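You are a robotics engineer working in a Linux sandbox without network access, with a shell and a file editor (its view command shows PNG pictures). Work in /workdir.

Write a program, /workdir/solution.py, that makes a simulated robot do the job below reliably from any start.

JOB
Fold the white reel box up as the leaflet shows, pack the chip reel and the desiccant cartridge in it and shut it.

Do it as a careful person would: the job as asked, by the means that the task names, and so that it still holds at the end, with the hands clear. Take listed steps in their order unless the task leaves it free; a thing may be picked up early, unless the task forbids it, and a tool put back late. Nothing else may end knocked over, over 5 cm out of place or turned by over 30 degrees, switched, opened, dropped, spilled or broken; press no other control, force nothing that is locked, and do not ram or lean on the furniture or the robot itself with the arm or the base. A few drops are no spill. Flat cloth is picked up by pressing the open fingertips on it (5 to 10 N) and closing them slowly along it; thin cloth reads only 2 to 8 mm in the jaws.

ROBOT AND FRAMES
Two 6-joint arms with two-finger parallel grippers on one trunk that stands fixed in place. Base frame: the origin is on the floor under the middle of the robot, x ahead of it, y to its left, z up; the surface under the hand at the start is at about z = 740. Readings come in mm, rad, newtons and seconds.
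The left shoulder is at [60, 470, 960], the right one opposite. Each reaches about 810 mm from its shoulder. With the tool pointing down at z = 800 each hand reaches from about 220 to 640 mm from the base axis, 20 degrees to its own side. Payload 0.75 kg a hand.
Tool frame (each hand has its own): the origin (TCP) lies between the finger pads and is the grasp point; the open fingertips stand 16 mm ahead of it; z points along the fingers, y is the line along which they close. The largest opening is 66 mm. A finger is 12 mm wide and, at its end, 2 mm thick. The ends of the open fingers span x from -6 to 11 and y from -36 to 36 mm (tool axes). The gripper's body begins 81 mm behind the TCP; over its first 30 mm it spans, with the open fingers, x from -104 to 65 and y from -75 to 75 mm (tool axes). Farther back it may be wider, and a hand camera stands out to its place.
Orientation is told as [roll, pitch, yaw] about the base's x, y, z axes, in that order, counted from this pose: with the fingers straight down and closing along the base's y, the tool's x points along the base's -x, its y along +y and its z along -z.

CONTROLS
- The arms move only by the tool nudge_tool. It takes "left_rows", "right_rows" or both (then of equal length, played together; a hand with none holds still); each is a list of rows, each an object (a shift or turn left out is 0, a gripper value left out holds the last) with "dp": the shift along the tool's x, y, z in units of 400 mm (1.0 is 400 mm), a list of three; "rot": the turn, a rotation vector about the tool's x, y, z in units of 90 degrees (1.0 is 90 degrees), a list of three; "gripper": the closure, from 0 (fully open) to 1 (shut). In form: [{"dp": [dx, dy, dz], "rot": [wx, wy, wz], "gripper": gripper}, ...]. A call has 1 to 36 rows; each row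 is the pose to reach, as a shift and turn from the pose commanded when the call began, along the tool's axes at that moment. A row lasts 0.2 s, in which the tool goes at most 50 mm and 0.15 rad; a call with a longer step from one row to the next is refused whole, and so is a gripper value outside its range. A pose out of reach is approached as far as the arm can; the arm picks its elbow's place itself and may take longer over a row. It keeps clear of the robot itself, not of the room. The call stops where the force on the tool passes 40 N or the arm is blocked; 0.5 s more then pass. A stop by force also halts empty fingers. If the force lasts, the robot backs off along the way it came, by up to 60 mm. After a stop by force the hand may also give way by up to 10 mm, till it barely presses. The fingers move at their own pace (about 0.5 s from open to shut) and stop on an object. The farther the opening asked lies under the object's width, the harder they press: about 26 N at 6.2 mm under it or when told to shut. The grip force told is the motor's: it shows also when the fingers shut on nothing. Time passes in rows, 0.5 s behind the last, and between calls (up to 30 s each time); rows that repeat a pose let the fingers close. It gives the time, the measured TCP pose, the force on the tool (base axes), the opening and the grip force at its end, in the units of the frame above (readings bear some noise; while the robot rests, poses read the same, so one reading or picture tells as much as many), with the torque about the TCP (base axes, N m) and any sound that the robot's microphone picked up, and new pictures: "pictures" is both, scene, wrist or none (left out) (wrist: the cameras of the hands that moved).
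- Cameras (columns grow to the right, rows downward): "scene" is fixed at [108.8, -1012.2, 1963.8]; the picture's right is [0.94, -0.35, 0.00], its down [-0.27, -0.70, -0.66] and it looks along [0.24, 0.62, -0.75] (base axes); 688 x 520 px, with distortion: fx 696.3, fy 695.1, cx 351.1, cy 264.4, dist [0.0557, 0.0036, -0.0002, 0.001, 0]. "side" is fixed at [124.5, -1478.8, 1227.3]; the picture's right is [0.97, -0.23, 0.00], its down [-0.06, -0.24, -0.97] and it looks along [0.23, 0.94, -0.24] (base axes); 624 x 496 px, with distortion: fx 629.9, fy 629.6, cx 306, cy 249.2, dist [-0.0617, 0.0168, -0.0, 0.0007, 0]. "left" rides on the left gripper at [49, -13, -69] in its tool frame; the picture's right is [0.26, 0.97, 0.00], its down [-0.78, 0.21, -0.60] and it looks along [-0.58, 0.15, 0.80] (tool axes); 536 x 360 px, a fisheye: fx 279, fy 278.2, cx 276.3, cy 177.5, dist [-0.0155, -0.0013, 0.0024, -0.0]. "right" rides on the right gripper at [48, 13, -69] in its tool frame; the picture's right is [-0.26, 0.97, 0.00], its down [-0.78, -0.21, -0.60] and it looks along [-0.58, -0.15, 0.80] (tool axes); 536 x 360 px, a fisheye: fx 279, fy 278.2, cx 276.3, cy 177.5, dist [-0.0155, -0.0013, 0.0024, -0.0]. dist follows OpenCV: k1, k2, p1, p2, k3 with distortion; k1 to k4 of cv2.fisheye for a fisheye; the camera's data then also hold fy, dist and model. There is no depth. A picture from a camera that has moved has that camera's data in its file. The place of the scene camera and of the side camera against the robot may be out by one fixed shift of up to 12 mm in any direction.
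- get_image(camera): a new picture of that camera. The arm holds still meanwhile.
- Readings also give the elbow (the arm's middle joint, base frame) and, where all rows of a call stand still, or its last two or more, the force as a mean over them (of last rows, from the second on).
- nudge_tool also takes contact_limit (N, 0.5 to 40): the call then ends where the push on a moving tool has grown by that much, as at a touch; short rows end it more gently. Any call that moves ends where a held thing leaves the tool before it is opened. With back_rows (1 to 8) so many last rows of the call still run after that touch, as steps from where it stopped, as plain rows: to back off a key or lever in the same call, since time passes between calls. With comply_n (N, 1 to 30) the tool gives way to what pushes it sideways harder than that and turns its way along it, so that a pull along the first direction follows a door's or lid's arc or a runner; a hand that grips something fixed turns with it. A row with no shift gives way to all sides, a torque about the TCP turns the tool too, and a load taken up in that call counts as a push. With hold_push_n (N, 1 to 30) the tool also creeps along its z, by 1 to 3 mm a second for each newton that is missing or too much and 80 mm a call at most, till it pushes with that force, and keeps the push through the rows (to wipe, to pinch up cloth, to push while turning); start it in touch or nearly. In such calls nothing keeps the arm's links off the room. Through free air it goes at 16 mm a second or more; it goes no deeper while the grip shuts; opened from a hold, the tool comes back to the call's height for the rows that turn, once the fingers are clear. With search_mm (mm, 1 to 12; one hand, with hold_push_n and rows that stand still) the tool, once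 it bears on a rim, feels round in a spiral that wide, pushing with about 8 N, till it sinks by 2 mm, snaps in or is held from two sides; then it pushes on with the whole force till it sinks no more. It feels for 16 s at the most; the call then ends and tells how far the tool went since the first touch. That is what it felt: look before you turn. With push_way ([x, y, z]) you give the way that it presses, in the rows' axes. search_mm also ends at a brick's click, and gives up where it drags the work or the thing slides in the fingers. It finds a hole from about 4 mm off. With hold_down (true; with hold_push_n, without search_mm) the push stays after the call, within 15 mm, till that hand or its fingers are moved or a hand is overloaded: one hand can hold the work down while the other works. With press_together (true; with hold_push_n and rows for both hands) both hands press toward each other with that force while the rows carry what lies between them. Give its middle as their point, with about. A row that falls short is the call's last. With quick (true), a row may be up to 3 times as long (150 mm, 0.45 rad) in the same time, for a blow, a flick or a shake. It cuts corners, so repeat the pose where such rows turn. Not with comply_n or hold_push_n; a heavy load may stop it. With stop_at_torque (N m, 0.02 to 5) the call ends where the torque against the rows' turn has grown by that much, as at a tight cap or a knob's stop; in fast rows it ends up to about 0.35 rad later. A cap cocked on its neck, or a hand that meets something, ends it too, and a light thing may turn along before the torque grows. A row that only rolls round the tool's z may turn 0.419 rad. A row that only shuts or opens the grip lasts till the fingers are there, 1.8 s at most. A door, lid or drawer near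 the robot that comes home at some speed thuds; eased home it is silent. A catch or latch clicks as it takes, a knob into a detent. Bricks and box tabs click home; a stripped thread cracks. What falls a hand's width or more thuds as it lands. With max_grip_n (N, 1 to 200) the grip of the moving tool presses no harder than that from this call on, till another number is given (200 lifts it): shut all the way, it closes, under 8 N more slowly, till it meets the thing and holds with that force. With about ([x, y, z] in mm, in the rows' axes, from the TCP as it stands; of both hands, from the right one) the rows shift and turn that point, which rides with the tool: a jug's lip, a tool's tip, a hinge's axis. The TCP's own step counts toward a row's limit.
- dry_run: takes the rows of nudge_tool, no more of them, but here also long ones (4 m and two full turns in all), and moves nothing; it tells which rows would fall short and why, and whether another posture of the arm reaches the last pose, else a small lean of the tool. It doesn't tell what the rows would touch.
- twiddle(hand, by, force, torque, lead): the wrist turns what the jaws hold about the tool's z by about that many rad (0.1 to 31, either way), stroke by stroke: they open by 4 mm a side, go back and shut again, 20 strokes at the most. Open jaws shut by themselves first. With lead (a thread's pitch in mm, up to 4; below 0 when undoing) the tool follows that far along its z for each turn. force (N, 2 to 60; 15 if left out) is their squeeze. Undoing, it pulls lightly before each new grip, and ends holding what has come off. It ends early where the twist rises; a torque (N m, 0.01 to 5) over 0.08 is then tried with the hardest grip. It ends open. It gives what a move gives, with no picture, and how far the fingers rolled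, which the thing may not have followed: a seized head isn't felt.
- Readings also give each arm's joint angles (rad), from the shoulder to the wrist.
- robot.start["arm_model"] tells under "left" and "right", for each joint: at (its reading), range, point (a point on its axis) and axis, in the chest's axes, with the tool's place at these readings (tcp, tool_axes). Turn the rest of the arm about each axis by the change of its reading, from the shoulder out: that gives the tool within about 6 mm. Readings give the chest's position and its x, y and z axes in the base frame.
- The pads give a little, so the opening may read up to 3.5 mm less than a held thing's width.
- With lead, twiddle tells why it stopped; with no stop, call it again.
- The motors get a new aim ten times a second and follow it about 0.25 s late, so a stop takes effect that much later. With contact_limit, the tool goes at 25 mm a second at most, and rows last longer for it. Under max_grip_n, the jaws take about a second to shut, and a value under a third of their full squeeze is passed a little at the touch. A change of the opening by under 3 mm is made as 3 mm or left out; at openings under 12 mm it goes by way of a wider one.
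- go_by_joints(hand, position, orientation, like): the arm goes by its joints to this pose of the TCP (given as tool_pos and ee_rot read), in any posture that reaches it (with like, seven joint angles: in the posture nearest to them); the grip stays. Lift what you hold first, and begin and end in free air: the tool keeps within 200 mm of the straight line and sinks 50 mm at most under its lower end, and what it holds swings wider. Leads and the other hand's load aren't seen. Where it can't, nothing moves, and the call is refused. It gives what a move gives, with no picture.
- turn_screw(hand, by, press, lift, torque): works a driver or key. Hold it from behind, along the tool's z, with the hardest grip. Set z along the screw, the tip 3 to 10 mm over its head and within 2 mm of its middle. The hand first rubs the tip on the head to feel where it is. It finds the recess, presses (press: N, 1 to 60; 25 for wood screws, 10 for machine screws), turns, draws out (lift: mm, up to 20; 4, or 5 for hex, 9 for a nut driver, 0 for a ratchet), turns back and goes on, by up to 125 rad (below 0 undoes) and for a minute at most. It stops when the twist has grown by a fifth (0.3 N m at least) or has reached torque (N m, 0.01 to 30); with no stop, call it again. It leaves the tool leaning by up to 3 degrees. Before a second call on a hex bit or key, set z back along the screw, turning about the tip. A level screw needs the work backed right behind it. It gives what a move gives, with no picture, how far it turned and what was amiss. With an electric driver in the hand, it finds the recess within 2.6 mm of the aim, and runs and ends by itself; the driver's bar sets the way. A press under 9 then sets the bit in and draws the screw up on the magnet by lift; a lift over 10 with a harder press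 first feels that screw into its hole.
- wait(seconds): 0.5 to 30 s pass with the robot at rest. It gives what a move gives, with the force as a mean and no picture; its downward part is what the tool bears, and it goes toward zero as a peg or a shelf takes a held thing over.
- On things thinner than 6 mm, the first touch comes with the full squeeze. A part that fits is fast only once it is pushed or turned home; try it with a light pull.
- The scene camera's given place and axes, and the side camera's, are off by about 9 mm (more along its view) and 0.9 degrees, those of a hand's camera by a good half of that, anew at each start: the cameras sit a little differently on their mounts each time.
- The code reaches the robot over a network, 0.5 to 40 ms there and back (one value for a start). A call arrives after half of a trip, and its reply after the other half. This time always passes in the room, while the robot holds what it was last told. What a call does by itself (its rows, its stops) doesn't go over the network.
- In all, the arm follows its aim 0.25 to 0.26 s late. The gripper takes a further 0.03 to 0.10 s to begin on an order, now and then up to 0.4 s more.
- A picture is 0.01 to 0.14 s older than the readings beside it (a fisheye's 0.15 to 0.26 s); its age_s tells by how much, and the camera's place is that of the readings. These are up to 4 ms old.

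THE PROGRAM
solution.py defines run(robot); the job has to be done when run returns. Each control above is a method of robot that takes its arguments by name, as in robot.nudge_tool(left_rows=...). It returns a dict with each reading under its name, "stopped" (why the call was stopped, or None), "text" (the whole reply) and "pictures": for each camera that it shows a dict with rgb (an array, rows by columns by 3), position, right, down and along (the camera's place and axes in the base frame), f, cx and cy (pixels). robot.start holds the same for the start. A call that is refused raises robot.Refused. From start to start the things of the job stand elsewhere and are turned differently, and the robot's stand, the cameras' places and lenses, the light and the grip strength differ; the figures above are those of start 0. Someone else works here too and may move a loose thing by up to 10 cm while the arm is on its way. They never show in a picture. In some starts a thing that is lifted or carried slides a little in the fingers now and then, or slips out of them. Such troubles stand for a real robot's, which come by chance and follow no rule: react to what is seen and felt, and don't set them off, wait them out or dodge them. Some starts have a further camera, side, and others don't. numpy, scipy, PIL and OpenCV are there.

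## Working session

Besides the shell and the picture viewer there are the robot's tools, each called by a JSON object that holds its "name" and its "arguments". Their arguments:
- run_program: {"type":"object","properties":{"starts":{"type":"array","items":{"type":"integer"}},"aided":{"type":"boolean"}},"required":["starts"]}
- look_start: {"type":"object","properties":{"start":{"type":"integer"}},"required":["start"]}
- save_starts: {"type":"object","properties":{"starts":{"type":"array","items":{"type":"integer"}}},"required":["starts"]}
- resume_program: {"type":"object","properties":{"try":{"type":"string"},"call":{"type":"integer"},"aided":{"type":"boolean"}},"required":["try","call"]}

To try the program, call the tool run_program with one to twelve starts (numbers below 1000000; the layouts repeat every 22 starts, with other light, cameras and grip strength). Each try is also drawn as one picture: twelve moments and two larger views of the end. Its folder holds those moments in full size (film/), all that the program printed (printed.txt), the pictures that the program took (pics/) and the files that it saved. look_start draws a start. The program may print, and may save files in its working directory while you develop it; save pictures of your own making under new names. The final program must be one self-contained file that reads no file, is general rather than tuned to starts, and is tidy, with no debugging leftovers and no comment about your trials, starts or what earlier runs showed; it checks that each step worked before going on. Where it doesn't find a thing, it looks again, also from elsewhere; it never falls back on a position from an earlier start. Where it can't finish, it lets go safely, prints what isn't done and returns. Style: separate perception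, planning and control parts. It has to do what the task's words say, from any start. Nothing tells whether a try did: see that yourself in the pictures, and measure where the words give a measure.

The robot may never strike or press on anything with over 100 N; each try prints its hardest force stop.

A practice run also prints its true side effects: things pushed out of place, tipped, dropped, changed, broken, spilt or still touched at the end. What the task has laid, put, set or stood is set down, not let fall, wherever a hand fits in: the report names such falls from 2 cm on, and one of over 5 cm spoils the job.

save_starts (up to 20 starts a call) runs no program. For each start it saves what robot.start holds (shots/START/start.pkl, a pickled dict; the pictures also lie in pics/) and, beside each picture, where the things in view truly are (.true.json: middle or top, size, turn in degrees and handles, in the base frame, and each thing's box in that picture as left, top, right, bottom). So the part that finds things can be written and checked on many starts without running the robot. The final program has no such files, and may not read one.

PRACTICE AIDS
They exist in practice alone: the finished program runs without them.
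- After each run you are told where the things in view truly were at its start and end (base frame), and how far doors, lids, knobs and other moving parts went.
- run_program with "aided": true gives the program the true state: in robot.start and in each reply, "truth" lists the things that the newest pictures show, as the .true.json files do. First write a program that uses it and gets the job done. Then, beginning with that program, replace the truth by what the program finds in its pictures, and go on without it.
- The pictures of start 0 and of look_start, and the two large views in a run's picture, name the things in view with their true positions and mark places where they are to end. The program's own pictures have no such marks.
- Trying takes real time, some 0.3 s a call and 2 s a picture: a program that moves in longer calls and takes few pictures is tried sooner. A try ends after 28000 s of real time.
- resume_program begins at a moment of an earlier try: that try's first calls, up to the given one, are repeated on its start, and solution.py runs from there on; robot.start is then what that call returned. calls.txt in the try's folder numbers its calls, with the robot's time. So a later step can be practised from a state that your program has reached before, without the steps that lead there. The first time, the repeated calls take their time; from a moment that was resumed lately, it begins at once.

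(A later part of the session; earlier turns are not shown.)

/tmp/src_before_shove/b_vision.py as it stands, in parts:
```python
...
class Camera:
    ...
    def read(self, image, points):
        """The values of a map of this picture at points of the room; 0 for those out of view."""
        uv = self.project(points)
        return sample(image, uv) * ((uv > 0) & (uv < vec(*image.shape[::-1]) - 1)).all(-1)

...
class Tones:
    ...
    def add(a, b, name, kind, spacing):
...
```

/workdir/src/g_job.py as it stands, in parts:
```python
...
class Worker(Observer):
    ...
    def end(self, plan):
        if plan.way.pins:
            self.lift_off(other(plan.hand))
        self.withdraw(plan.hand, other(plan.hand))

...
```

```bash
cd /workdir && cat src/e_plan3.py
```

```text
# ======================================================================================================
# Planning: the steps, and the ways to do each
# ======================================================================================================

FINGER_CHOICES, SWINGS = (1, -1), (0, -12, 12, -24, 24)
WALLS, EARS = ('side+', 'side-', 'front'), ('back ear+', 'back ear-', 'front ear+', 'front ear-')
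EYE, GAZE = vec(49, 0, -69), unit(vec(-.35, 0, .94))

# Pushes on the blank's right half, square to an edge or into a notch, so that the fingertip cannot slide off: panel, u, v, heading.
PUSHES = [('inner', 60, -224, 90), ('front ear+', 118, -169.5, 90), ('front ear+', 112, -171, 112), ('front ear+', 108, -173, 135),
          ('front ear+', 105, -177, 158), ('inner', 104, -184, 180), ('front ear+', 156, -122, 180), ('side+', 158, -50, 180),
          ('side+', 158, 40, 180), ('back ear+', 156, 122, 180), ('wing+', 145.5, 240, 180), ('wing+', 145.5, 325, 180),
          ('wing+', 115, 364, 249), ('wing+', 103, 375, 223), ('flap', 96, 387, 197), ('flap', 55, 418.5, 270)]
PUSHES += [(panel.replace('+', '-'), -u, v, 180 - heading) for panel, u, v, heading in PUSHES]
SHOVES = [Shove(*push, length) for push, length in product(PUSHES, (6, 12, 20, 30, 45, 65, 90, 120))]

# Sites (x, y, degrees) around which both arms reach the tray, the lid, or a box that is nearly shut
TRAY_HOME, LID_HOME, SHUT_HOME = (410, -10, -12), (405, -130, -4), (400, -10, 0)


@dataclass
class Way:
    """One way to do a step: its path for a box, how much it is liked, where (u, v) the other hand may pin the box,
    and where the hand needs the table under it."""
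    path: partial
    liking: float = 0.
    pins: list = ()
    feet: list = ()

    def outline(self, box):
        """A few poses that stand for the whole path."""
        return stacked([aim for stage in self.path(box) for aim in stage[::-3][::-1]])

    def __getitem__(self, key):
        return self.path.keywords[key]


@dataclass
class Step:
    """The ways to do a step and the panels that they touch. The other hand either takes one of the helpers' ways,
    or pins the box with some force (u, v, z) and opening. Sweep gives the blocks that the card moves through.
    A single fingertip may pin only up to some lean, lest it catch in the card; and where the box would spin about it,
    only on the first spot, in line with the push."""
    ways: list
    touches: tuple
    home: tuple = TRAY_HOME
    pin_force: tuple = (0, 0, -15)
    pin_gap: float = OPEN
    helpers: list = ()
    sweep: partial = None
    hands: tuple = HANDS
    lone_lean: float = 50
    spins: bool = False


def sign_of(name):
    return -1 if name.endswith('-') else 1


def roll_step(name):
    """Give a side a first bend, by lifting the flat blank at the opposite edge."""
    s = sign_of(name)
    ways = [Way(partial(roll_path, name=sided('side', -s), along=along, finger=finger, swing=swing), -abs(swing) / 100,
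                [(s * 137, np.clip(along + shift, -80, 80)) for shift in (0, -40, 40)], [(-s * 166, along)])
            for along, finger, swing in product((-80, -40, 0, 40, 80), FINGER_CHOICES, SWINGS)]
    return Step(ways, (sided('side', -s),), pin_force=(-3.5 * s, 0, -15), sweep=partial(tipped_blocks, pinned=name, degrees=36),
                lone_lean=40, spins=True)


def tilt_step(name):
    """Give a panel a first bend, by tipping the box about its crease."""
    s, kind = sign_of(name), name.rstrip('+-')
    walls, alongs, pins, top, shares, gap, home = {
        'side': ([sided('side', -s)], (-70, 0, 70), [(s * 137, v) for v in (0, -60, 60)], 45, [1], OPEN, TRAY_HOME),
        'front': (['side+', 'side-'], (20, 60), [(u, -142) for u in (0, -50, 50)], 42, [1, 0], 20, TRAY_HOME),
        'wing': ([sided('side', -s)], (-20, 60), [(s * 128, v) for v in (270, 240, 310)], 45, [1], 30, LID_HOME),
        'flap': (['front'], (-50, 0, 50), [(u, 402) for u in (0, -50, 50)], 45, [.5], 30, LID_HOME)}[kind]
    ways = [Way(partial(tilt_path, name=wall, along=along, finger=finger, swing=swing, pinned=name, top=top, share=share),
                (share - 1) / 2 - abs(swing) / 200, pins)
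            for wall, along, finger, swing, share in product(walls, alongs, FINGER_CHOICES, (0, -15, 15, -30, 30), shares)]
    return Step(ways, tuple(walls), home, (0, 0, -8), gap, sweep=partial(tipped_blocks, pinned=name, degrees=top),
                lone_lean=40 if kind == 'side' else 0)


def fold_step(name, final):
    s, kind = sign_of(name), name.rstrip('+-')
    places = {'side': [(v, [(-s * u, np.clip(v, -65, 65)) for u in (20, 60)]) for v in (-85, -40, 0, 40, 85)],
              'wing': [(v, [(-s * u, max(v - back, 200)) for back in (0, 50) for u in (0, 50)]) for v in (230, 280, 330)],
              'flap': [(u, [(u, v) for v in (280, 250, 225)]) for u in (-55, 0, 55)]}[kind]
    ways = [Way(partial(fold_path, name=name, along=along, finger=finger, swing=swing, final=final, lean=lean),
                -abs(swing) / 100 + (lean - 14) / 40, pins)
            for (along, pins), finger, swing, lean in product(places, FINGER_CHOICES, SWINGS, (8, 14))]
    return Step(ways, (name,), TRAY_HOME if kind == 'side' else LID_HOME, (*3 * vec(*PANELS[name][2]), -14),
                sweep=partial(swung_blocks, hinges=(name,), shapes=np.linspace([45], [final], 6)))


def ear_step(name, final):
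    ways = [Way(partial(ear_path, name=name, heading=heading, lean=lean, finger=finger, final=final), -lean / 50,
                [(0, -PANELS[name][2][1] * v) for v in (20, 55)])
            for (heading, lean), finger in product([(0, 0), *product(range(0, 360, 45), (10, 20))], FINGER_CHOICES)]
    return Step(ways, (PANELS[name][0],), pin_force=(0, 0, -10))


def front_step(path, brace):
    ways = [Way(partial(path, finger=finger, swing=swing), -abs(swing) / 100, [(u, v) for v in (40, 10) for u in (0, -40, 40)])
            for finger, swing in product(FINGER_CHOICES, SWINGS)]
    return Step(ways, ('front', 'front ear+', 'front ear-'), pin_force=(0, brace, -15))


def seat_step():
    return Step([Way(partial(seat_path, finger=finger, lean=lean), -abs(lean) / 30) for finger, lean in product(FINGER_CHOICES, (0, -6, 6))], WALLS)


def lid_sweep(*shapes):
    return partial(swung_blocks, hinges=('back', 'lid'), shapes=shapes)


def raise_step(flat):
    ways = [Way(partial(raise_path, along=along, finger=finger, swing=swing, flat=flat), -abs(swing) / 150, [(along, v) for v in (-40, -65)])
            for along, finger, swing in product((-40, 0, 40), FINGER_CHOICES, SWINGS)]
    return Step(ways, ('back',), LID_HOME, (0, 0, -9), sweep=lid_sweep((25, 5), (55, 10), (90, 0), (90, 26)))


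def lay_step(name, hand):
    if name == 'reel':
        ways = [Way(partial(lay_reel_path, heading=heading, finger=finger)) for heading, finger in product((45, 135), FINGER_CHOICES)]
    else:
        ways = [Way(partial(lay_cartridge_path, heading=heading, finger=finger, lean=lean), -abs(lean) / 100)
                for heading, finger, lean in product(range(0, 180, 30), FINGER_CHOICES, (0, -15, 15))]
    return Step(ways, WALLS, SHUT_HOME, hands=(hand,))


def nudge_step(heading, off, goal):
    return Step([Way(partial(nudge_reel_path, heading=heading, finger=finger, off=off, goal=goal)) for finger in FINGER_CHOICES], WALLS, SHUT_HOME)


def shut_step():
    return Step([Way(partial(flap_path, lean=lean), -abs(lean - 21) / 40) for lean in (15, 21, 28)], tuple(HINGES), SHUT_HOME,
                helpers=[Way(partial(shut_path, finger=finger, swing=swing), -abs(swing) / 100) for finger, swing in product(FINGER_CHOICES, SWINGS)],
                sweep=lid_sweep((60, 10), (90, 20), (90, 50)))


def carry_step(walls, site):
    return Step([Way(partial(carry_path, name=wall, along=along, finger=finger, swing=swing, site=site), -abs(swing) / 200 - abs(along) / 400)
                 for wall, along, finger, swing in product(walls, (-60, 0, 60), FINGER_CHOICES, (0, -20, 20, -40, 40))], walls)


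# ======================================================================================================
# Planning: which hand does a step and how, what the other hand does, and where the box has to stand
# ======================================================================================================

@dataclass
class Plan:
    """The helper gives the other hand's path for a box."""
    ease: float = -np.inf
    hand: str = None
    way: Way = None
    helper: partial = None


PARTS = {'reel': ('reel', 'holder'), 'cartridge': ('cartridge',), 'leaflet': ('leaflet',)}


def thing_blocks(name, site):
    """The room that a thing takes up."""
    R = about_z(site[2])
    holder = [((0, 0, TABLE), R, (62, 35, 42))]
    parts = {'reel': [((0, 0, REEL_HEIGHT + 20), R, (90, 10, 70)), *holder], 'holder': holder,
             'cartridge': [((0, 0, TABLE), R, CARTRIDGE * vec(1, 1, 2))],
             'leaflet': [((0, 0, 872), R @ turn(EY, -54), (166, 212, 5)), ((60, 0, TABLE), R, (140, 225, 20))]}
    return [Block(placed(vec(*centre)[None], site)[0], axes, vec(*half)) for centre, axes, half in parts[name]]


def home_site(box, home):
    """A home, mirrored for a box that has its lid to the right."""
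    x, y, yaw = home[0], home[1] * np.sign(np.cos(box.yaw)), np.radians(home[2] if np.cos(box.yaw) > 0 else 180 - home[2])
    return vec(x, y, box.yaw + wrap(yaw - box.yaw))


def moved(sites, moves):
    """Where each of some moves, told in the box's frame, takes it from each of some sites."""
    return placed(moves, sites) + sites[..., None, :] * EZ


def apart(sites, site):
    return np.linalg.norm((sites - site) * vec(1.6, 1, 250), axis=-1)


def edge_points(box):
    table = EDGE_TABLE[::4]
    return box.place(np.c_[table[:, :2], np.zeros(len(table))], table[:, 4].astype(int))


def rest_aim(hand):
    side = np.sign(SHOULDER[hand][1])
    return Aim(vec(390, side * 370, 1060), attitude(-side * 75, 24))


def survey_aims(hand):
    side = np.sign(SHOULDER[hand][1])
    return [Aim(vec(x, side * y, 1075), attitude(side * heading, 0)) for x, y, heading in ((410, 340, 60), (340, 190, -15), (390, 170, -95))]


class Attitudes:
    """Attitudes of a hand, by heading (away from its shoulder), lean and roll, and how much each is liked."""

    def __init__(self, headings, leans):
        angles = grid(headings, leans, (0, 270, 90))
        self.R = np.array([attitude(*row) for row in angles])
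        self.liking = -abs(angles[:, 0]) / 500 - abs(angles[:, 1] - 15) / 200 - angles[:, 2] % 180 / 250


REACHING, SLIDING = Attitudes((-75, 75, 25), (6, 46, 10)), Attitudes((-180, 150, 30), (6, 16, 10))


class Stances:
    """Attitudes for one hand at some points of the table; those at the first points are liked more."""

    def __init__(self, hand, points, attitudes=REACHING):
        outward = np.arctan2(*(points - SHOULDER[hand]).T[1::-1])
        self.R = (about_z(outward)[:, None] @ attitudes.R).reshape(-1, 3, 3)
        self.index = np.repeat(np.arange(len(points)), len(attitudes.R))
        self.points, self.liking = points[self.index], np.tile(attitudes.liking, len(points)) - .07 * self.index

    def presses(self, gap, shifts):
        """For each attitude, the poses that press at some shifts from its point."""
        tips, gaps = pressing_tip(self.R, gap)
        p = (self.points - np.einsum('nij,nj->ni', self.R, tips))[:, None] + shifts
        return p, np.broadcast_to(self.R[:, None], (*p.shape, 3)), np.broadcast_to(gaps[:, None], p.shape[:2])


class Pins:
    """The ways in which a hand can press on one of some spots (u, v) of the box, and their ease."""

    def __init__(self, room, step, spots, stances, supported):
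        self.room, self.step, self.spots, self.stances = room, step, spots, stances
        self.poses = stances.presses(step.pin_gap, np.outer((35, 0), EZ))
        lone = (-stances.R[:, 2, 2] > np.cos(np.radians(step.lone_lean))) & ((stances.index == 0) | (not step.spins))
        steady = lone | (pressing_tip(stances.R, 0)[0][:, 1] == 0)
        self.eases = np.where(supported & steady, 1.5 * room.ease_of(*self.poses), -np.inf)

    def beside(self, arm):
        """The ease and the path of the best of them beside the other arm."""
        chosen = np.argsort(-self.eases / 1.5 - self.stances.liking)[:60]
        eases = np.minimum(self.eases[chosen], 1.5 * self.room.beside(arm).ease_of(*(part[chosen, 1:] for part in self.poses)))
        best = np.argmax(eases / 1.5 + self.stances.liking[chosen])
        return eases[best], partial(pin_path, spot=self.spots[self.stances.index[chosen[best]]], R=self.stances.R[chosen[best]],
                                    force=self.step.pin_force, gap=self.step.pin_gap)


class Planner:
    """Knows the things on the table (name: site) and its near edge, and chooses among the ways to do a step."""
    LEAST, FAIR, GOOD = -.15, .2, .5

    def __init__(self, estimate):
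        self.estimate, self.things, self.edge, self.setbacks = estimate, {}, vec(300, 0), 0

    def whims(self, count):
        """Changes to some likings, so that a skill that was broken off is tried in another way."""
        return np.random.default_rng(self.setbacks).uniform(-1, 1, count) * min(.1 * self.setbacks, .3)

    def blocks(self, but=()):
        return [block for name, site in self.things.items() if name not in but for block in thing_blocks(name, site)]

    def room(self, hand, box, touches=(), but=()):
        return Room(self.estimate.kinematics(hand), self.blocks(but), sum((raised_blocks(shape, touches) for shape in self.estimate.shapes(box)), []))

    def support(self, points):
        """How far points lie within the table's edge."""
        return points[..., 0] - self.edge[0] - self.edge[1] * points[..., 1]

    def space(self, points):
        """How far sets of points keep from the robot's stand and the things."""
        return np.min([block.distance(points).min(-1) for block in (PLATFORM, COLUMN, *self.blocks())], 0)

    def plan(self, box, step):
        return self._plan(box, step, self._outlines(box, step.ways))

    @staticmethod
    def _outlines(box, ways):
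        p, R, gap = map(np.array, zip(*(way.outline(box) for way in ways)))
        return box.local(p), box.R.T @ R, gap

    def _plan(self, box, step, outlines, least=-.3):
        swept = step.sweep(box) if step.sweep else []
        limit = min((self.space(np.vstack([block.points() for block in swept])) - 3) / 15, 1) if swept else 1
        if limit < least:
            return Plan()
        p, R, gap = outlines[0] @ box.R.T + box.origin, box.R @ outlines[1], outlines[2]
        rooms = {hand: self.room(hand, box, step.touches) for hand in step.hands}
        rated = [(ease, hand, i) for hand in step.hands for i, ease in enumerate(np.minimum(rooms[hand].ease_of(p, R, gap), limit))
                 if ease > least and all(self.support(box.at(*foot)) > 0 for foot in step.ways[i].feet)]
        pins = cache(partial(self._pins, box, step, swept))
        best, merit, tried, likings = Plan(), -np.inf, 0, [way.liking for way in step.ways] + self.whims(len(step.ways))
        for ease, hand, i in sorted(rated, key=lambda r: -r[0] - likings[r[2]]):
            way, helper = step.ways[i], None
            if ease + likings[i] <= merit or tried == 25:
                break
            if way.pins and pins(other(hand), *way.pins).eases.max() < least:
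                continue
            if way.pins or step.helpers:
                arm, tried = rooms[hand].swept(p[i], R[i], gap[i]), tried + 1
                helper_ease, helper = pins(other(hand), *way.pins).beside(arm) if way.pins else self._helper(other(hand), box, step, arm)
                ease = min(ease, helper_ease)
            if ease + likings[i] > merit and ease > least:
                best, merit = Plan(ease, hand, way, helper), ease + likings[i]
        return best

    def _helper(self, hand, box, step, arm):
        room = self.room(hand, box, step.touches).beside(arm)
        eases = room.ease_of(*map(np.array, zip(*(way.outline(box) for way in step.helpers))))
        best = np.argmax(eases + [way.liking for way in step.helpers])
        return eases[best], step.helpers[best].path

    def _pins(self, box, step, swept, hand, *spots):
        room, stances = self.room(hand, box), Stances(hand, np.array([box.at(*spot, CARD) for spot in spots]))
        room.blocks += swept
        stances.liking += self.whims(len(stances.R))
        return Pins(room, step, spots, stances, self.support(stances.points) > 0)

    def free_sites(self, box, home):
        """Sites where the box has room, the nearest to a home first."""
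        home = home_site(box, home)
        sites = home + grid((-72, 108, 18), (-225, 225, 25), (-.5, .875, .125)) * vec(1, 1, np.sign(np.cos(box.yaw)))
        sites, rim = sites[np.argsort(apart(sites, home) + .4 * apart(sites, box.site))], edge_points(box.placed(0, 0, 0))
        return (site for site in sites[(self.support(sites) > 75) & (apart(sites, box.site) > 12)] if self.space(placed(rim, site)) > 18)

    def route(self, box, site):
        """The ends of one or two straight slides that take the box to a site, or none."""
        rim, least = edge_points(box.placed(0, 0, 0)), min(self.space(edge_points(box)) - 1, 12)
        detours = grid((-30, 30, 30), (-70, 70, 70), (-.2, .2, .2))
        for ends in ([site], *([(box.site + site) / 2 + detour, site] for detour in detours[np.argsort(apart(detours, 0))])):
            if self.space(placed(rim, np.linspace([box.site, *ends[:-1]], ends, 8))).min() > least:
                return ends
        return []

    def route_for(self, box, step):
        """The route to a site where the step is easier than here, if there is one."""
        outlines = self._outlines(box, step.ways)
        best, ease = [], max(self._plan(box, step, outlines).ease + .1, -.1)
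        for tried, site in enumerate(islice(self.free_sites(box, step.home), 600)):
            if ease > self.GOOD - tried / 1000:
                break
            plan = self._plan(box.placed(*site), step, outlines, ease)
            route = plan.way and self.route(box, site)
            if route:
                best, ease = route, plan.ease
        return best

    def _sliding(self, box, shove):
        """The most comfortable way to slide a fingertip along the track of a shove without digging in."""
        track, plans = placed(shove.track, box.site), []
        for hand in HANDS:
            room, stances = self.room(hand, box), Stances(hand, track[1:2], SLIDING)
            p, R, gap = stances.presses(0, track - track[1])
            digging = Posture(hand, room.kinematics.joints(p, R)[0]).digging(track, unit(np.gradient(track, axis=0))).max(1)
            eases = np.minimum(room.ease_of(p, R, gap), (.62 - digging) * 2) + SLIDING.liking / 4 + self.whims(len(p))
            plans.append(Plan(eases.max(), hand, Way(partial(shove.path, R=stances.R[eases.argmax()]))))
        return max(plans, key=lambda plan: plan.ease)

    def _within_reach(self, tracks, reach):
        """A quick guess whether a fingertip can slide along each of some tracks."""
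        far = np.min([np.linalg.norm((tracks - SHOULDER[hand])[..., :2], axis=-1).max(-1) for hand in HANDS], 0)
        return (far < reach) & (self.support(tracks).min(-1) > 7) & (self.space(tracks) > 55)

    def shove(self, box, site):
        """Search for the fewest shoves that bring the blank to a site. Gives the plan of the first one and where it ends,
        or nothing if the blank is as near as it can get."""
        shoves = [shove for shove in SHOVES if box.at(*shove.place)[2] < TABLE + 2.5]
        moves, ends = np.array([shove.sites[-1] for shove in shoves]), np.vstack([shove.track[::3] for shove in shoves])
        rim, least = edge_points(box.placed(0, 0, 0))[::3], min(self.space(edge_points(box)) - 1, 15)
        plan = cache(lambda i: self._sliding(box, shoves[i]))
        sites, firsts, best, lowest = box.site[None], None, None, apart(box.site, site)
        for count in range(1, 9):
            reached = moved(sites, moves)
            before, made = np.nonzero(self._within_reach(placed(ends, sites).reshape(len(sites), -1, 2, 3), 720 if count == 1 else 640))
            costs = apart(reached[before, made], site) + 8 * count
            order = np.argsort(costs)
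            kept = order[np.sort(np.unique((reached[before, made][order] / vec(8, 12, .03)).round(), axis=0, return_index=True)[1])][:400]
            kept = kept[self.space(placed(rim, np.linspace(sites[before[kept]], reached[before[kept], made[kept]], 3)[1:])).min(0) > least]
            if count == 1:
                kept = kept[[plan(i).ease > -.1 for i in made[kept]]]
            if not len(kept) or lowest < 8 * count:
                break
            sites, firsts = reached[before[kept], made[kept]], made[kept] if count == 1 else firsts[before[kept]]
            if costs[kept[0]] < lowest:
                best, lowest = (plan(firsts[0]), moved(box.site, moves)[firsts[0]]), costs[kept[0]]
        return best

    def take(self, box, name):
        """The best way to take a thing; its path is made from the thing's site."""
        ways = [Way(partial(take_reel_path, slant=slant, finger=finger), -abs(slant) / 100)
                for slant, finger in product((0, -15, 15, -30, 30), FINGER_CHOICES)] if name == 'reel' else \
            [Way(partial(take_cartridge_path, finger=finger, lean=lean), -abs(lean) / 100) for finger, lean in product(FINGER_CHOICES, (0, -15, 15))]
        outlines = [np.array(part) for part in zip(*(way.outline(self.things[name]) for way in ways))]
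        plans = [Plan(ease, hand, way) for hand in HANDS for way, ease in zip(ways, self.room(hand, box, but=PARTS[name]).ease_of(*outlines))]
        return max(plans, key=lambda plan: plan.ease + plan.way.liking)

    def parking(self, box, is_bare):
        """A site for the cartridge out of the blank's way, unless it is there already."""
        needed = np.vstack([edge_points(box.placed(*between)) for turned in (-.15, .25)
                            for between in np.linspace(box.site, home_site(box, TRAY_HOME) + turned * EZ, 4)])
        now = self.things['cartridge']
        sites = np.vstack([now, grid((300, 620, 20), (-660, 660, 20), (0, 0, 1))])
        room = np.linalg.norm(sites[:, None, :2] - needed[:, :2], axis=2).min(1)
        around = placed(np.array([(x, y, TABLE) for x, y in ring(55) + ring(20, count=4)]), sites)
        clear = np.min([block.distance(around).min(1) for block in self.blocks(PARTS['cartridge'])], 0) > 70
        near = np.linalg.norm((sites - SHOULDER[self.take(box, 'cartridge').hand])[:, :2], axis=1) < 540
        merit = np.where(is_bare(around).all(1) & clear & near, np.minimum(room, 150) - np.linalg.norm((sites - now)[:, :2], axis=1) / 20, 0)
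        return sites[np.argmax(merit)] if room[0] < 60 and merit.max() > room[0] + 15 else None

    def set_down(self, box, site, hand):
        paths = [put_cartridge_path(vec(*site[:2], TABLE), about_z(site[2]), finger, 0) for finger in FINGER_CHOICES]
        return max(paths, key=lambda path: self.room(hand, box).ease(sum(path, [])))

    def order_of_sides(self, box):
        """The far side first, unless the near one is much easier to begin with."""
        far, near = WALLS[:2] if np.cos(box.yaw) > 0 else WALLS[1::-1]

        def best_ease(step):
            route = [] if self.plan(box, step).ease > self.FAIR else self.route_for(box, step)
            return self.plan(box.placed(*route[-1]) if route else box, step).ease

        ease = best_ease(roll_step(far))
        return (far, near) if ease > .1 or ease > best_ease(roll_step(near)) - .1 else (near, far)

    def _gazes(self, box, hand, point, distance):
        """Aims at which a hand's camera sees a point clear of the fingers, their lines of sight, and their ease."""
        tip, R = EYE + distance * GAZE, Stances(hand, point[None]).R
        return [Aim(point, axes, tip) for axes in R], R @ GAZE, self.room(hand, box).ease_of((point - R @ tip)[:, None], R[:, None], OPEN)

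    def viewpoints(self, box, name):
        """For each hand, the better one first, the aim from which it sees best how far a panel is folded."""
        point, motion = box.at(*np.mean(PANELS[name][3], 0), 0, name), box.frames[name][0][:, 2] * (name != 'base')
        options = []
        for hand in HANDS:
            aims, sight, ease = self._gazes(box, hand, point, 250)
            merit = 2 * np.minimum(ease, .5) + np.minimum(np.linalg.norm(np.cross(sight, motion), axis=1), .8) - .3 * sight[:, 2] + REACHING.liking / 10
            options.append((merit.max(), hand, aims[merit.argmax()]))
        return [(hand, aim) for merit, hand, aim in sorted(options, key=lambda option: -option[0]) if merit > .8]

    def close_looks(self, box, hand):
        """Aims from which a hand sees the blank in postures that differ much."""
        options = []
        for u, v in product((-90, 90), (-110, 110, 260)):
            aims, _, ease = self._gazes(box, hand, box.at(u, v), 200)
            options += [aim for aim, easy in zip(aims, ease > .6) if easy]
        joints = self.estimate.kinematics(hand).joints(*stacked(options)[:2])[0] * vec(2, 2, 2, 1, 2, .5)
        chosen = [np.argmin(np.linalg.norm(joints - joints.mean(0), axis=1))]
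        for _ in range(3):
            chosen.append(np.argmax(np.linalg.norm(joints[:, None] - joints[chosen], axis=2).min(1)))
        return [options[i] for i in sorted(chosen, key=lambda i: joints[i, 5])]
```

```bash
cd /workdir && tail -25 runs/129_start46/log.txt | cut -c1-260; ls runs/129_start46/pics | tail -8; tail -5 runs/129_start46/printed.txt; grep -l "OFF flap" runs/12[3-9]*/log.txt; for d in runs/12[5-9]_*; do python3 dev/lg.py $(basename $d) 2>/dev/null | grep close_lid | sed "s|^|$(basename $d) |" | cut -c1-150; done
```

```text
#817 t2110 transfer reel fit(0,-2,0 q0.42)
#806 t2079 lay_in reel
   =>  E(0,2,0.1)[401 -36 y0 ] OFF inner 99/91 l138:0.94
   => in box [ 1.3 -2.2] [ 2. -1. 12.] fit(1,-2,-0 q0.61)
#832 t2147 nudge_reel 225 1 -4 r139:0.87 {1.00 r h225f-1 E(0,2,0.2)}
   =>  E(1,2,0.1)[401 -36 y0 ] OFF inner 98/91 l140:0.95
   => in box [8.7 5.2] [10.  6. 12.] fit(9,5,0 q0.60)
   =>  E(-0,3,-0.1)[386 -14 y0 ] OFF inner 98/91 r141:0.88 {1.00 r a0f1s0 E(-0,2,0.2)} l142:0.91
#843 t2173 carry  to 382 -10 -0
#843 t2173 nudge_reel 45 10 4 l143:0.92 {0.46 l h45f1 E(-1,3,-0.2)}
   =>  E(-1,2,-0.2)[386 -14 y0 ] OFF inner 98/91 l144:0.93
   => in box [ 1.9 -2.8] [ 2. -2. 12.] fit(2,-3,-0 q0.60)
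#865 t2231 nudge_reel 225 1 -4 r145:0.71 {1.00 r h225f-1 E(1,2,-0.2)}
   =>  E(0,2,-0.1)[386 -14 y0 ] OFF inner 99/91 l146:0.93
   => in box [9.3 5.3] [10.  6. 12.] fit(9,5,0 q0.59)
#876 t2257 nudge_reel 45 10 4 l147:0.85 {0.45 l h45f1 E(-0,2,-0.1)}
   =>  E(-0,2,-0.1)[386 -14 y0 ] OFF inner 99/91 l148:0.96
   => in box [ 1.8 -3.3] [ 2. -3. 12.] fit(2,-3,-0 q0.60)
#887 t2286 transfer cartridge fit(-2,-4,-0 q0.78)
#887 t2286 lay_in cartridge
   =>  E(-1,2,-0.2)[386 -14 y0 ] OFF inner 99/91 l150:0.96
   => in box [ 0.1 -2. ] [ 1. -1. 30.] fit(5,8,1 q0.15) fit(0,-2,45 q0.79) fit(0,-2,1 q0.79) fit(0,-2,-44 q0.79)
#900 t2324 close_lid  r151:0.74 {0.43 r l21 E(-1,2,-0.3)} r152:0.87
   => lid=88~2/94.1? E(-4,6,-0.6)[396 -15 y2 ] OFF inner 98/91 OFF flap 29/86 l153:0.86
END #925 t2407 cpu123 side+=92~1/89.9? side-=95~1/91.0? back ear+=90~2/89.5 back ear-=90~2/89.5 front ear+=89~7/89.6 front ear-=90~7/89.6 front=88~2/89.4 top=89~5/87.8 inner=98~5/91.4 back=93~1/87.7 lid=88~2/94.1? wing+=93~2/91.7? wing-=98~2/97.7? flap=29~2/85
966_left.json
966_left.png
972_right.json
972_right.png
980_right.json
980_right.png
992_left.json
992_left.png
step 8
runs/126_start38/log.txt
runs/128_start60/log.txt
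runs/129_start46/log.txt
runs/129_start47/log.txt
runs/129_start49/log.txt
126_start38 #1147 close_lid {0.69 r l21} => 89/94? E(-5,2,-1) OFF flap 31/86
127_start48 #755 close_lid {0.71 r l21} => 94/94?
128_start40 #839 close_lid {0.67 r l21} => 94/94? E(-3,-1,-0)
128_start48 #642 close_lid {0.71 r l21} => 94/94
128_start60 #780 close_lid {0.68 r l21} => 89/94? E(-3,4,-1) OFF flap 27/86
128_start64 #699 close_lid {0.75 r l21} => 94/94? E(-4,0,-1)
129_start34 #698 close_lid {0.88 r l21} => 93/94 E(-3,-1,-0)
129_start35 #799 close_lid {0.80 l l21} => 94/94
129_start44 #621 close_lid {0.80 r l21} => 94/94? E(-3,0,-0)
129_start45 #686 close_lid {0.67 r l21} => 94/94?
129_start46 #900 close_lid {0.43 r l21} => 88/94? E(-3,4,-1) OFF flap 29/86
129_start47 #714 close_lid {0.84 r l21} => 89/94? E(-3,4,-1) OFF flap 29/86
129_start49 #692 close_lid {0.66 r l21} => 89/94? E(-3,3,-0) OFF flap 29/86
129_start51 #666 close_lid {0.74 r l21} => 94/94? OFF fE- 83/90
129_start58 #792 close_lid {0.60 r l21} => 94/94?
129_start63 #681 close_lid {0.74 r l21} => 94/94?
```

```bash
cd /workdir && cp -r src src_bak_129 && cat > dev/wrapl.py <<'EOF'
import ast, io, sys, tokenize, glob
LIM=125
def once(text, skip):
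    lines=text.split('\n')
    toks=list(tokenize.generate_tokens(io.StringIO(text).readline))
    for n,l in enumerate(lines,1):
        if len(l)<=LIM or l in skip: continue
        stack=[]; cands=[]; infs=0
        for i,t in enumerate(toks):
            if t.type==tokenize.FSTRING_START: infs+=1
            if t.type==tokenize.FSTRING_END: infs-=1; continue
            if t.start[0]>n: break
            if t.start[0]==n and stack and (not infs or t.type==tokenize.FSTRING_START) and i and toks[i-1].start[0]==n:
                p=toks[i-1]
                kind=None
                if t.string in('for',): kind=0
                elif t.string in ('if','else'): kind=1
                elif p.string==',' and t.string not in ')]}' :
                    # not inside for-target or lambda args
                    j=i-1; d=0; tgt=False
                    while j>=0:
                        s=toks[j].string
                        if s in (')',']','}'): d+=1
                        elif s in ('(','[','{'):
                            if d==0: break
                            d-=1
                        elif d==0 and s in('in',':'): break
                        elif d==0 and s in('for','lambda'): tgt=True;break
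                        j-=1
                    if not tgt: kind=1
                elif t.string in('and','or'): kind=2
                elif t.string in('+','-','&','|') and l[t.end[1]]==' ': kind=3
                elif t.string in('*','@') and l[t.end[1]]==' ': kind=5
                if kind is not None:
                    col=t.start[1]; ind=stack[-1]
                    a=len(l[:col].rstrip()); b=ind+len(l)-col
                    if a<=LIM and col-ind>6 and b<len(l)-4:
                        cands.append((len(stack)*10+kind*1.5+(b>LIM)*14+abs(a-b)/60+(len(l)-col<12)*6,col,ind))
            if t.type==tokenize.OP and not infs:
                if t.string in '([{': stack.append(t.end[1])
                elif t.string in ')]}': stack.pop()
        if not cands: skip.add(l); continue
        c,col,ind=min(cands)
        if ind>62 or c>33: skip.add(l); continue
        lines[n-1:n]=[l[:col].rstrip(),' '*ind+l[col:]]
        return '\n'.join(lines)
    return None
for f in sorted(glob.glob('src/[a-y]_*.py')):
    t0=t=open(f).read(); skip=set()
    while (u:=once(t,skip)): t=u
    assert ast.dump(ast.parse(t))==ast.dump(ast.parse(t0))
    open(f,'w').write(t)
    for n,l in enumerate(t.split('\n'),1):
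        if len(l)>LIM: print(f[4:],n,l)
EOF
python3 dev/wrapl.py; diff -r src_bak_129 src | grep '^>' 
```

```text
b_vision.py 227         self.panel, self.kind, self.backed, self.points, self.tangents = (part[keep] for part in (panel, kind, backed, points, tangents))
b_vision.py 245         middle, left, right = tone(tones.blue, -.4 * width, .4 * width), tone(tones.blue, -width - 1.3), tone(tones.blue, width + 1.3)
b_vision.py 246         darker, bluer = tone(tones.pale, -1) - tone(tones.pale, 1), tone(tones.warm, width - .7) - tone(tones.warm, width + 1.3)
e_plan.py 217         """Joint angles, row by row, on a clear way between two postures. At a pinch, the arm rises past the card next to it."""
e_plan2.py 59         force = axis.normal(degrees) * min(1, .4 + degrees / 30) * (.3 + 185 / span) - axis.radial(degrees) * (push + min(degrees / 10, 2))
e_plan2.py 164     """Bring the inner wall over the ears: by pushing on it, or, if it has been bent over before, by standing the front wall up.
e_plan2.py 165     Pinch the double wall low down, so that the tabs scrape over the floor, and bear down, which draws them into their slots."""
e_plan2.py 206     """Lift a flat lid by its flap, which leaves a gap under it; from there push it up with shut jaws till the back wall stands."""
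e_plan2.py 235     """Push the lid over close to its hinge, till it is ajar and the other finger stands behind the back wall; then bear down on it.
e_plan2.py 261     """Keep the box from sliding while the lid comes over. Sweep the flap's edge in over the front wall with the sides of the fingers,
e_plan2.py 286     """The point of the hand that presses on the table, and the opening: both fingertips if they are level, else the lower one."""
e_plan2.py 305     """A fingertip's push against an edge of the lying blank, which moves its middle by some length toward a heading, and turns it.
e_plan3.py 9 # Pushes on the blank's right half, square to an edge or into a notch, so that the fingertip cannot slide off: panel, u, v, heading.
e_plan3.py 320                 helper_ease, helper = pins(other(hand), *way.pins).beside(arm) if way.pins else self._helper(other(hand), box, step, arm)
e_plan3.py 400             kept = kept[self.space(placed(rim, np.linspace(sites[before[kept]], reached[before[kept], made[kept]], 3)[1:])).min(0) > least]
f_control.py 42         return vec(*self.reading[hand + '_tool_pos']), Rotation.from_euler('xyz', self.reading[hand + '_ee_rot']).as_matrix() @ HAND_DOWN
>                   [(x, y, REEL_HEIGHT + z) for x, z in ring(REEL_RADIUS, 0, 354, 60)
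>                    for y in (-REEL_WIDTH / 2, REEL_WIDTH / 2)]),
>     'lying reel': Shape('reel', [(x, y, TABLE + REEL_WIDTH) for x, y in ring(80) + ring(20, 0, 270, 4)],
>                         [(x, y, TABLE + 9) for x, y in ring(115)],
>     'cartridge': Shape('card', [(x, y, TABLE + 13) for x, y in ring(12, 0, 288, 5)],
>                        [(x, y, TABLE + 8) for x, y in ring(48)],
>                      + [(-120, y, TABLE) for y in (-170, -60, 60, 170)],
>                      [_on_leaflet(*at) for at in product((-1, 1), repeat=2)]),
>         self.width = self.scale * np.choose(kind, [CARD * rim.clip(0), CARD / 2 * rim.clip(0),
>                                                    3 * face, CARD / 2 * rim])[keep]
>             merit[i] += (np.clip(strength / .25, 0, 1)
>                          - .35) @ (~covered * np.where(edges.panel == NAMES.index(name), 1, .6))
>         x = self._refine(shot, x, ~CARRIES[:, loose].any(1), (12, 8, 6, 4)
>                          if doubt > 2.5 and shot.q is not None else (6, 4))[0]
>         x, P, fit = max((self._fit_outcome(shot, outcome) for outcome in self.outcomes or [{}]),
>                         key=lambda found: (found[2].matched - .6).sum())
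>     return np.stack(np.meshgrid(*(np.arange(low, high + step / 2, step) for low, high, step in ranges)),
>                     -1).reshape(-1, len(ranges))
>         merit[(np.linalg.norm((sites - best[-1])[:, :2], axis=1) < 60)
>               & (abs(wrap(sites[:, 2] - best[-1][2])) < .5)] = -np.inf
>     here, ahead = (np.stack([np.interp((np.arange(count) + lead) * gone[-1] / count, gone, axis) for axis in loop.T], 1)
>                    for lead in (.5, .6))
>     fits = [fit_site(views, SHAPES[name], site + turned * EZ, spread)
>             for site in likely_sites(views, SHAPES[name], sites, 4) for turned in turns]
>                                    'cartridge': (SHAPES['cartridge'].raised(CARD + REEL_WIDTH),
>                                                  vec(8, 8, .3), EIGHTHS, .42)}[name]
>     site, shown = max((fit_site(views, shape, box.site + turned * EZ, spread) for turned in turns),
>                       key=lambda fit: fit[1].max())
>     step = sum(camera.read(tones.mat, points + offset * EX).sum(1) * np.sign(offset)
>                for camera, tones in views for offset in (-22, -7, 7, 22))
>         fits = [trial.update(shot)
>                 for shot in sorted(shots, key=lambda shot: -len(Edges(trial.box(), trial.camera(shot)[0]).points))]
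>         blocks.append(Block(box.at(*(low + high) / 2, CARD / 2, name),
>                             box.frames[name][0], vec(*(high - low) / 2, CARD / 2)))
> FINGER_BALLS = np.array([(3.5, 2, 11, 5), (3, 5, 1, 8), (2, 9, -12, 12),
>                          (0, 13, -30, 17), (-3, 17, -52, 24), (-3, 18, -74, 26)], float)
>               'reel': np.array([(TIP_X + x, 0, TIP_Z + REEL_RADIUS - BITE + z, 30)
>                                 for x, z in (polar(64, a) for a in range(0, 360, 40))])}
>         near = np.min([centres[..., 2] - TABLE - CARD + 99 * fingers]
>                       + [block.distance(centres) + 10 * fingers for block in self.work]
>     edge = Aim(crease.at(crease.length, 0) - CARD / 2 * EZ,
>                *crease.hand(finger, lean, swing), force=-push * crease.out, pace=4)
>             [*(lifted(a, 14).but(force=-3 * crease.out) for a in np.linspace(top, 2, 5)[1:]),
>              beside.shifted(8 * (crease.out + EZ), pace=8), hover]]
>     strokes = [[pushed(a) for a in np.linspace(low, high, 2 + int((high - low) / 14))[1:]]
>                for low, high in zip(marks, marks[1:])]
>         return Aim(front_shape(box, wall, bend).at(0, -FRONT_EDGE, 1, 'inner') - under * EZ,
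>                    R, tip, force=-force * out, pace=6)
>         return Aim(box.at(0, -WALL_V - CARD / 2 + max(gap, 9.5) / 2, height),
>                    hand(0), fingertip(), gap, -press * EZ, 6, hold)
>                                                    (89, 68, 20, 12, 11, 1.2),
>                                                    (89, 92, 22, 13, 12, 1.2))] + [pushed(88, 92, 30, 20, 10, 3)]
>     return [[top.shifted(40 * EZ, pace=30)], [top.shifted(6 * EZ, pace=15), top.but(force=-14 * EZ, hold=3)],
>             [top, top.shifted(40 * EZ, pace=20)]]
>     by_flap = [[astride.shifted(-45 * astride.R[:, 2])],
>                [astride, held(0, 0, 0, 3), held(8), held(22), held(35), held(48, hold=10)],
>         return Aim(shape.at(0, LID_V + radius, -1, 'lid'), hand(back + lid),
>                    fingertip(finger), force=force * shape.frames['lid'][0][:, 2], pace=9)
>         return Aim(crease.at(41, back, 2), hand(back + lid - 15),
>                    fingertip(-finger), force=force * crease.normal(back), pace=6)
>         [pushed(*step) for step in ((back, lid, 165, 0), (65, lid + 2, 130, 1),
>                                     (88, lid + 6, 80, 2), (90, 34, 56, 2.5), (90, 48, 56, 2.5))]
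>     return [[at(-140, 60, 42)], [at(-123, 36, 42), at(-WALL_V - 3, 36, 42, pace=4, hold=1)],
>             [at(-155, 38, 42), at(-165, 95).but(gap=OPEN, hold=2)],
>             [at(-150, 125), home.free().shifted(65 * EZ), home.shifted(35 * EZ, force=-2 * EZ, pace=15), home],
>             [home.free().shifted(50 * EZ, pace=10)]]
>     tip = fingertip() + np.where(level[..., None], -np.sign(R[..., 2, :1]) * TIP_HALF_WIDTH * EX,
>                                  -np.sign(R[..., 2, 1:2]) * (OPEN + 3) / 2 * EY)
>         self.sites = self.MIDDLE + gone[:, None] * (about_z(yaws / 2)
>                                                     @ way) - about_z(yaws) @ self.MIDDLE + np.outer(yaws, EZ)
>         aims = [press_aim(point, R, 3 * way - 4 * EZ, 0).but(pace=6)
>                 for point, way in zip(track, unit(np.gradient(track, axis=0)))]
>         return [[aims[0].free().shifted(35 * EZ)],
>                 [aims[0].free().shifted(6 * EZ), aims[0].but(force=-4 * EZ, pace=4, hold=1)], aims[1:]]
>         return Aim(box.at(0, 2, CARD + rise) + (foot - run) * ahead, hand(lean),
>                    fingertip(finger, gap) - depth * EZ, gap, pace=pace)
>     arc = [lowered(*step) for step in ((77, 37, 50, 26), (79, 33, 48, 34), (81, 29, 45, 44),
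>                                        (83, 25, 41, 55), (86, 21, 36, OPEN), (89, 14, 30, OPEN))]
>     return [[standing.shifted(95 * EZ - 12 * ahead, pace=30)],
>             [standing.shifted(25 * EZ - 4 * ahead, pace=15), standing.but(pace=5, hold=1)],
>     start, end = (Aim(box.at(0, 0, CARD + 9) + (REEL_RADIUS + 10 + extra) * out, R, gap=0, pace=4)
>                   for extra in (min(off + 5, 16), goal))
> PUSHES = [('inner', 60, -224, 90), ('front ear+', 118, -169.5, 90),
>           ('front ear+', 112, -171, 112), ('front ear+', 108, -173, 135),
>           ('front ear+', 105, -177, 158), ('inner', 104, -184, 180),
>           ('front ear+', 156, -122, 180), ('side+', 158, -50, 180),
>     return Step(ways, (sided('side', -s),), pin_force=(-3.5 * s, 0, -15),
>                 sweep=partial(tipped_blocks, pinned=name, degrees=36),
>     ways = [Way(partial(path, finger=finger, swing=swing), -abs(swing) / 100,
>                 [(u, v) for v in (40, 10) for u in (0, -40, 40)])
>     return Step([Way(partial(seat_path, finger=finger, lean=lean), -abs(lean) / 30)
>                  for finger, lean in product(FINGER_CHOICES, (0, -6, 6))], WALLS)
>     ways = [Way(partial(raise_path, along=along, finger=finger, swing=swing, flat=flat),
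>                 -abs(swing) / 150, [(along, v) for v in (-40, -65)])
>         ways = [Way(partial(lay_reel_path, heading=heading, finger=finger))
>                 for heading, finger in product((45, 135), FINGER_CHOICES)]
>     return Step([Way(partial(nudge_reel_path, heading=heading, finger=finger, off=off, goal=goal))
>                  for finger in FINGER_CHOICES], WALLS, SHUT_HOME)
>     return Step([Way(partial(flap_path, lean=lean), -abs(lean - 21) / 40) for lean in (15, 21, 28)],
>                 tuple(HINGES), SHUT_HOME,
>                 helpers=[Way(partial(shut_path, finger=finger, swing=swing), -abs(swing) / 100)
>                          for finger, swing in product(FINGER_CHOICES, SWINGS)],
>     return Step([Way(partial(carry_path, name=wall, along=along, finger=finger, swing=swing, site=site),
>                      -abs(swing) / 200 - abs(along) / 400)
>                  for wall, along, finger, swing in product(walls, (-60, 0, 60), FINGER_CHOICES, (0, -20, 20, -40, 40))],
>                 walls)
>     return [Aim(vec(x, side * y, 1075), attitude(side * heading, 0))
>             for x, y, heading in ((410, 340, 60), (340, 190, -15), (390, 170, -95))]
>         eases = np.minimum(self.eases[chosen],
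>                            1.5 * self.room.beside(arm).ease_of(*(part[chosen, 1:] for part in self.poses)))
>         return eases[best], partial(pin_path, spot=self.spots[self.stances.index[chosen[best]]],
>                                     R=self.stances.R[chosen[best]],
>         return Room(self.estimate.kinematics(hand), self.blocks(but),
>                     sum((raised_blocks(shape, touches) for shape in self.estimate.shapes(box)), []))
>         rated = [(ease, hand, i) for hand in step.hands
>                  for i, ease in enumerate(np.minimum(rooms[hand].ease_of(p, R, gap), limit))
>         return (site for site in sites[(self.support(sites) > 75) & (apart(sites, box.site) > 12)]
>                 if self.space(placed(rim, site)) > 18)
>             before, made = np.nonzero(self._within_reach(placed(ends, sites).reshape(len(sites), -1, 2, 3),
>                                                          720 if count == 1 else 640))
>             kept = order[np.sort(np.unique((reached[before, made][order] / vec(8, 12, .03)).round(),
>                                            axis=0, return_index=True)[1])][:400]
>             [Way(partial(take_cartridge_path, finger=finger, lean=lean), -abs(lean) / 100)
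>              for finger, lean in product(FINGER_CHOICES, (0, -15, 15))]
>         plans = [Plan(ease, hand, way) for hand in HANDS
>                  for way, ease in zip(ways, self.room(hand, box, but=PARTS[name]).ease_of(*outlines))]
>         merit = np.where(is_bare(around).all(1) & clear & near,
>                          np.minimum(room, 150) - np.linalg.norm((sites - now)[:, :2], axis=1) / 20, 0)
>         return [Aim(point, axes, tip)
>                 for axes in R], R @ GAZE, self.room(hand, box).ease_of((point - R @ tip)[:, None], R[:, None], OPEN)
>             merit = 2 * np.minimum(ease, .5) + np.minimum(np.linalg.norm(np.cross(sight, motion), axis=1),
>                                                           .8) - .3 * sight[:, 2] + REACHING.liking / 10
>         arm.aim = Aim(*self.estimate.kinematics(hand).pose(arm.q), np.zeros(3),
>                       arm.gap).by(arm.aim.tip if arm.aim else fingertip())
>             parts = 1 + int(max(max(np.linalg.norm(a.p - b.p) / 46, np.linalg.norm(rotvec(a.R.T @ b.R)) / .14)
>                                 for a, b in ends))
> TUCKED = {'front': (89.5, 1), 'top': (85, 1.5), 'inner': (94, 1.5), 'front ear+': (89.6, .5),
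>           'front ear-': (89.6, .5), 'side+': (89.7, 1), 'side-': (89.7, 1)}
> SPRUNG = [shape | {'flap': (60, 10)}
>           for shape in lid_shapes((50, 50), (42, 44), (38, 30), (38, 18), (35, 9), (60, 53), (72, 56), (84, 66), (86, 77))]
>             self.attempt('putting the cartridge aside',
>                          lambda: self.transfer('cartridge', partial(self.planner.set_down, self.box, site)))
>             self.achieve(f'folding {name}', lambda: self.angle(name) >= least,
>                          lambda: self.turn_ear(name, next(finals)), [name])
>                 self.attempt('centring the reel',
>                              lambda: self.nudge_reel(heading, place @ polar(1, heading), goal @ polar(1, heading)))
>                 'fold the ears in': self.fold_ears, 'roll the front wall in': self.fold_front,
>                 'fold the wings and the flap': self.fold_lid,
>                 'raise the back wall': self.fold_back, 'pack the reel': self.pack_reel,
>                 'pack the cartridge': lambda: self.pack('cartridge'),
```

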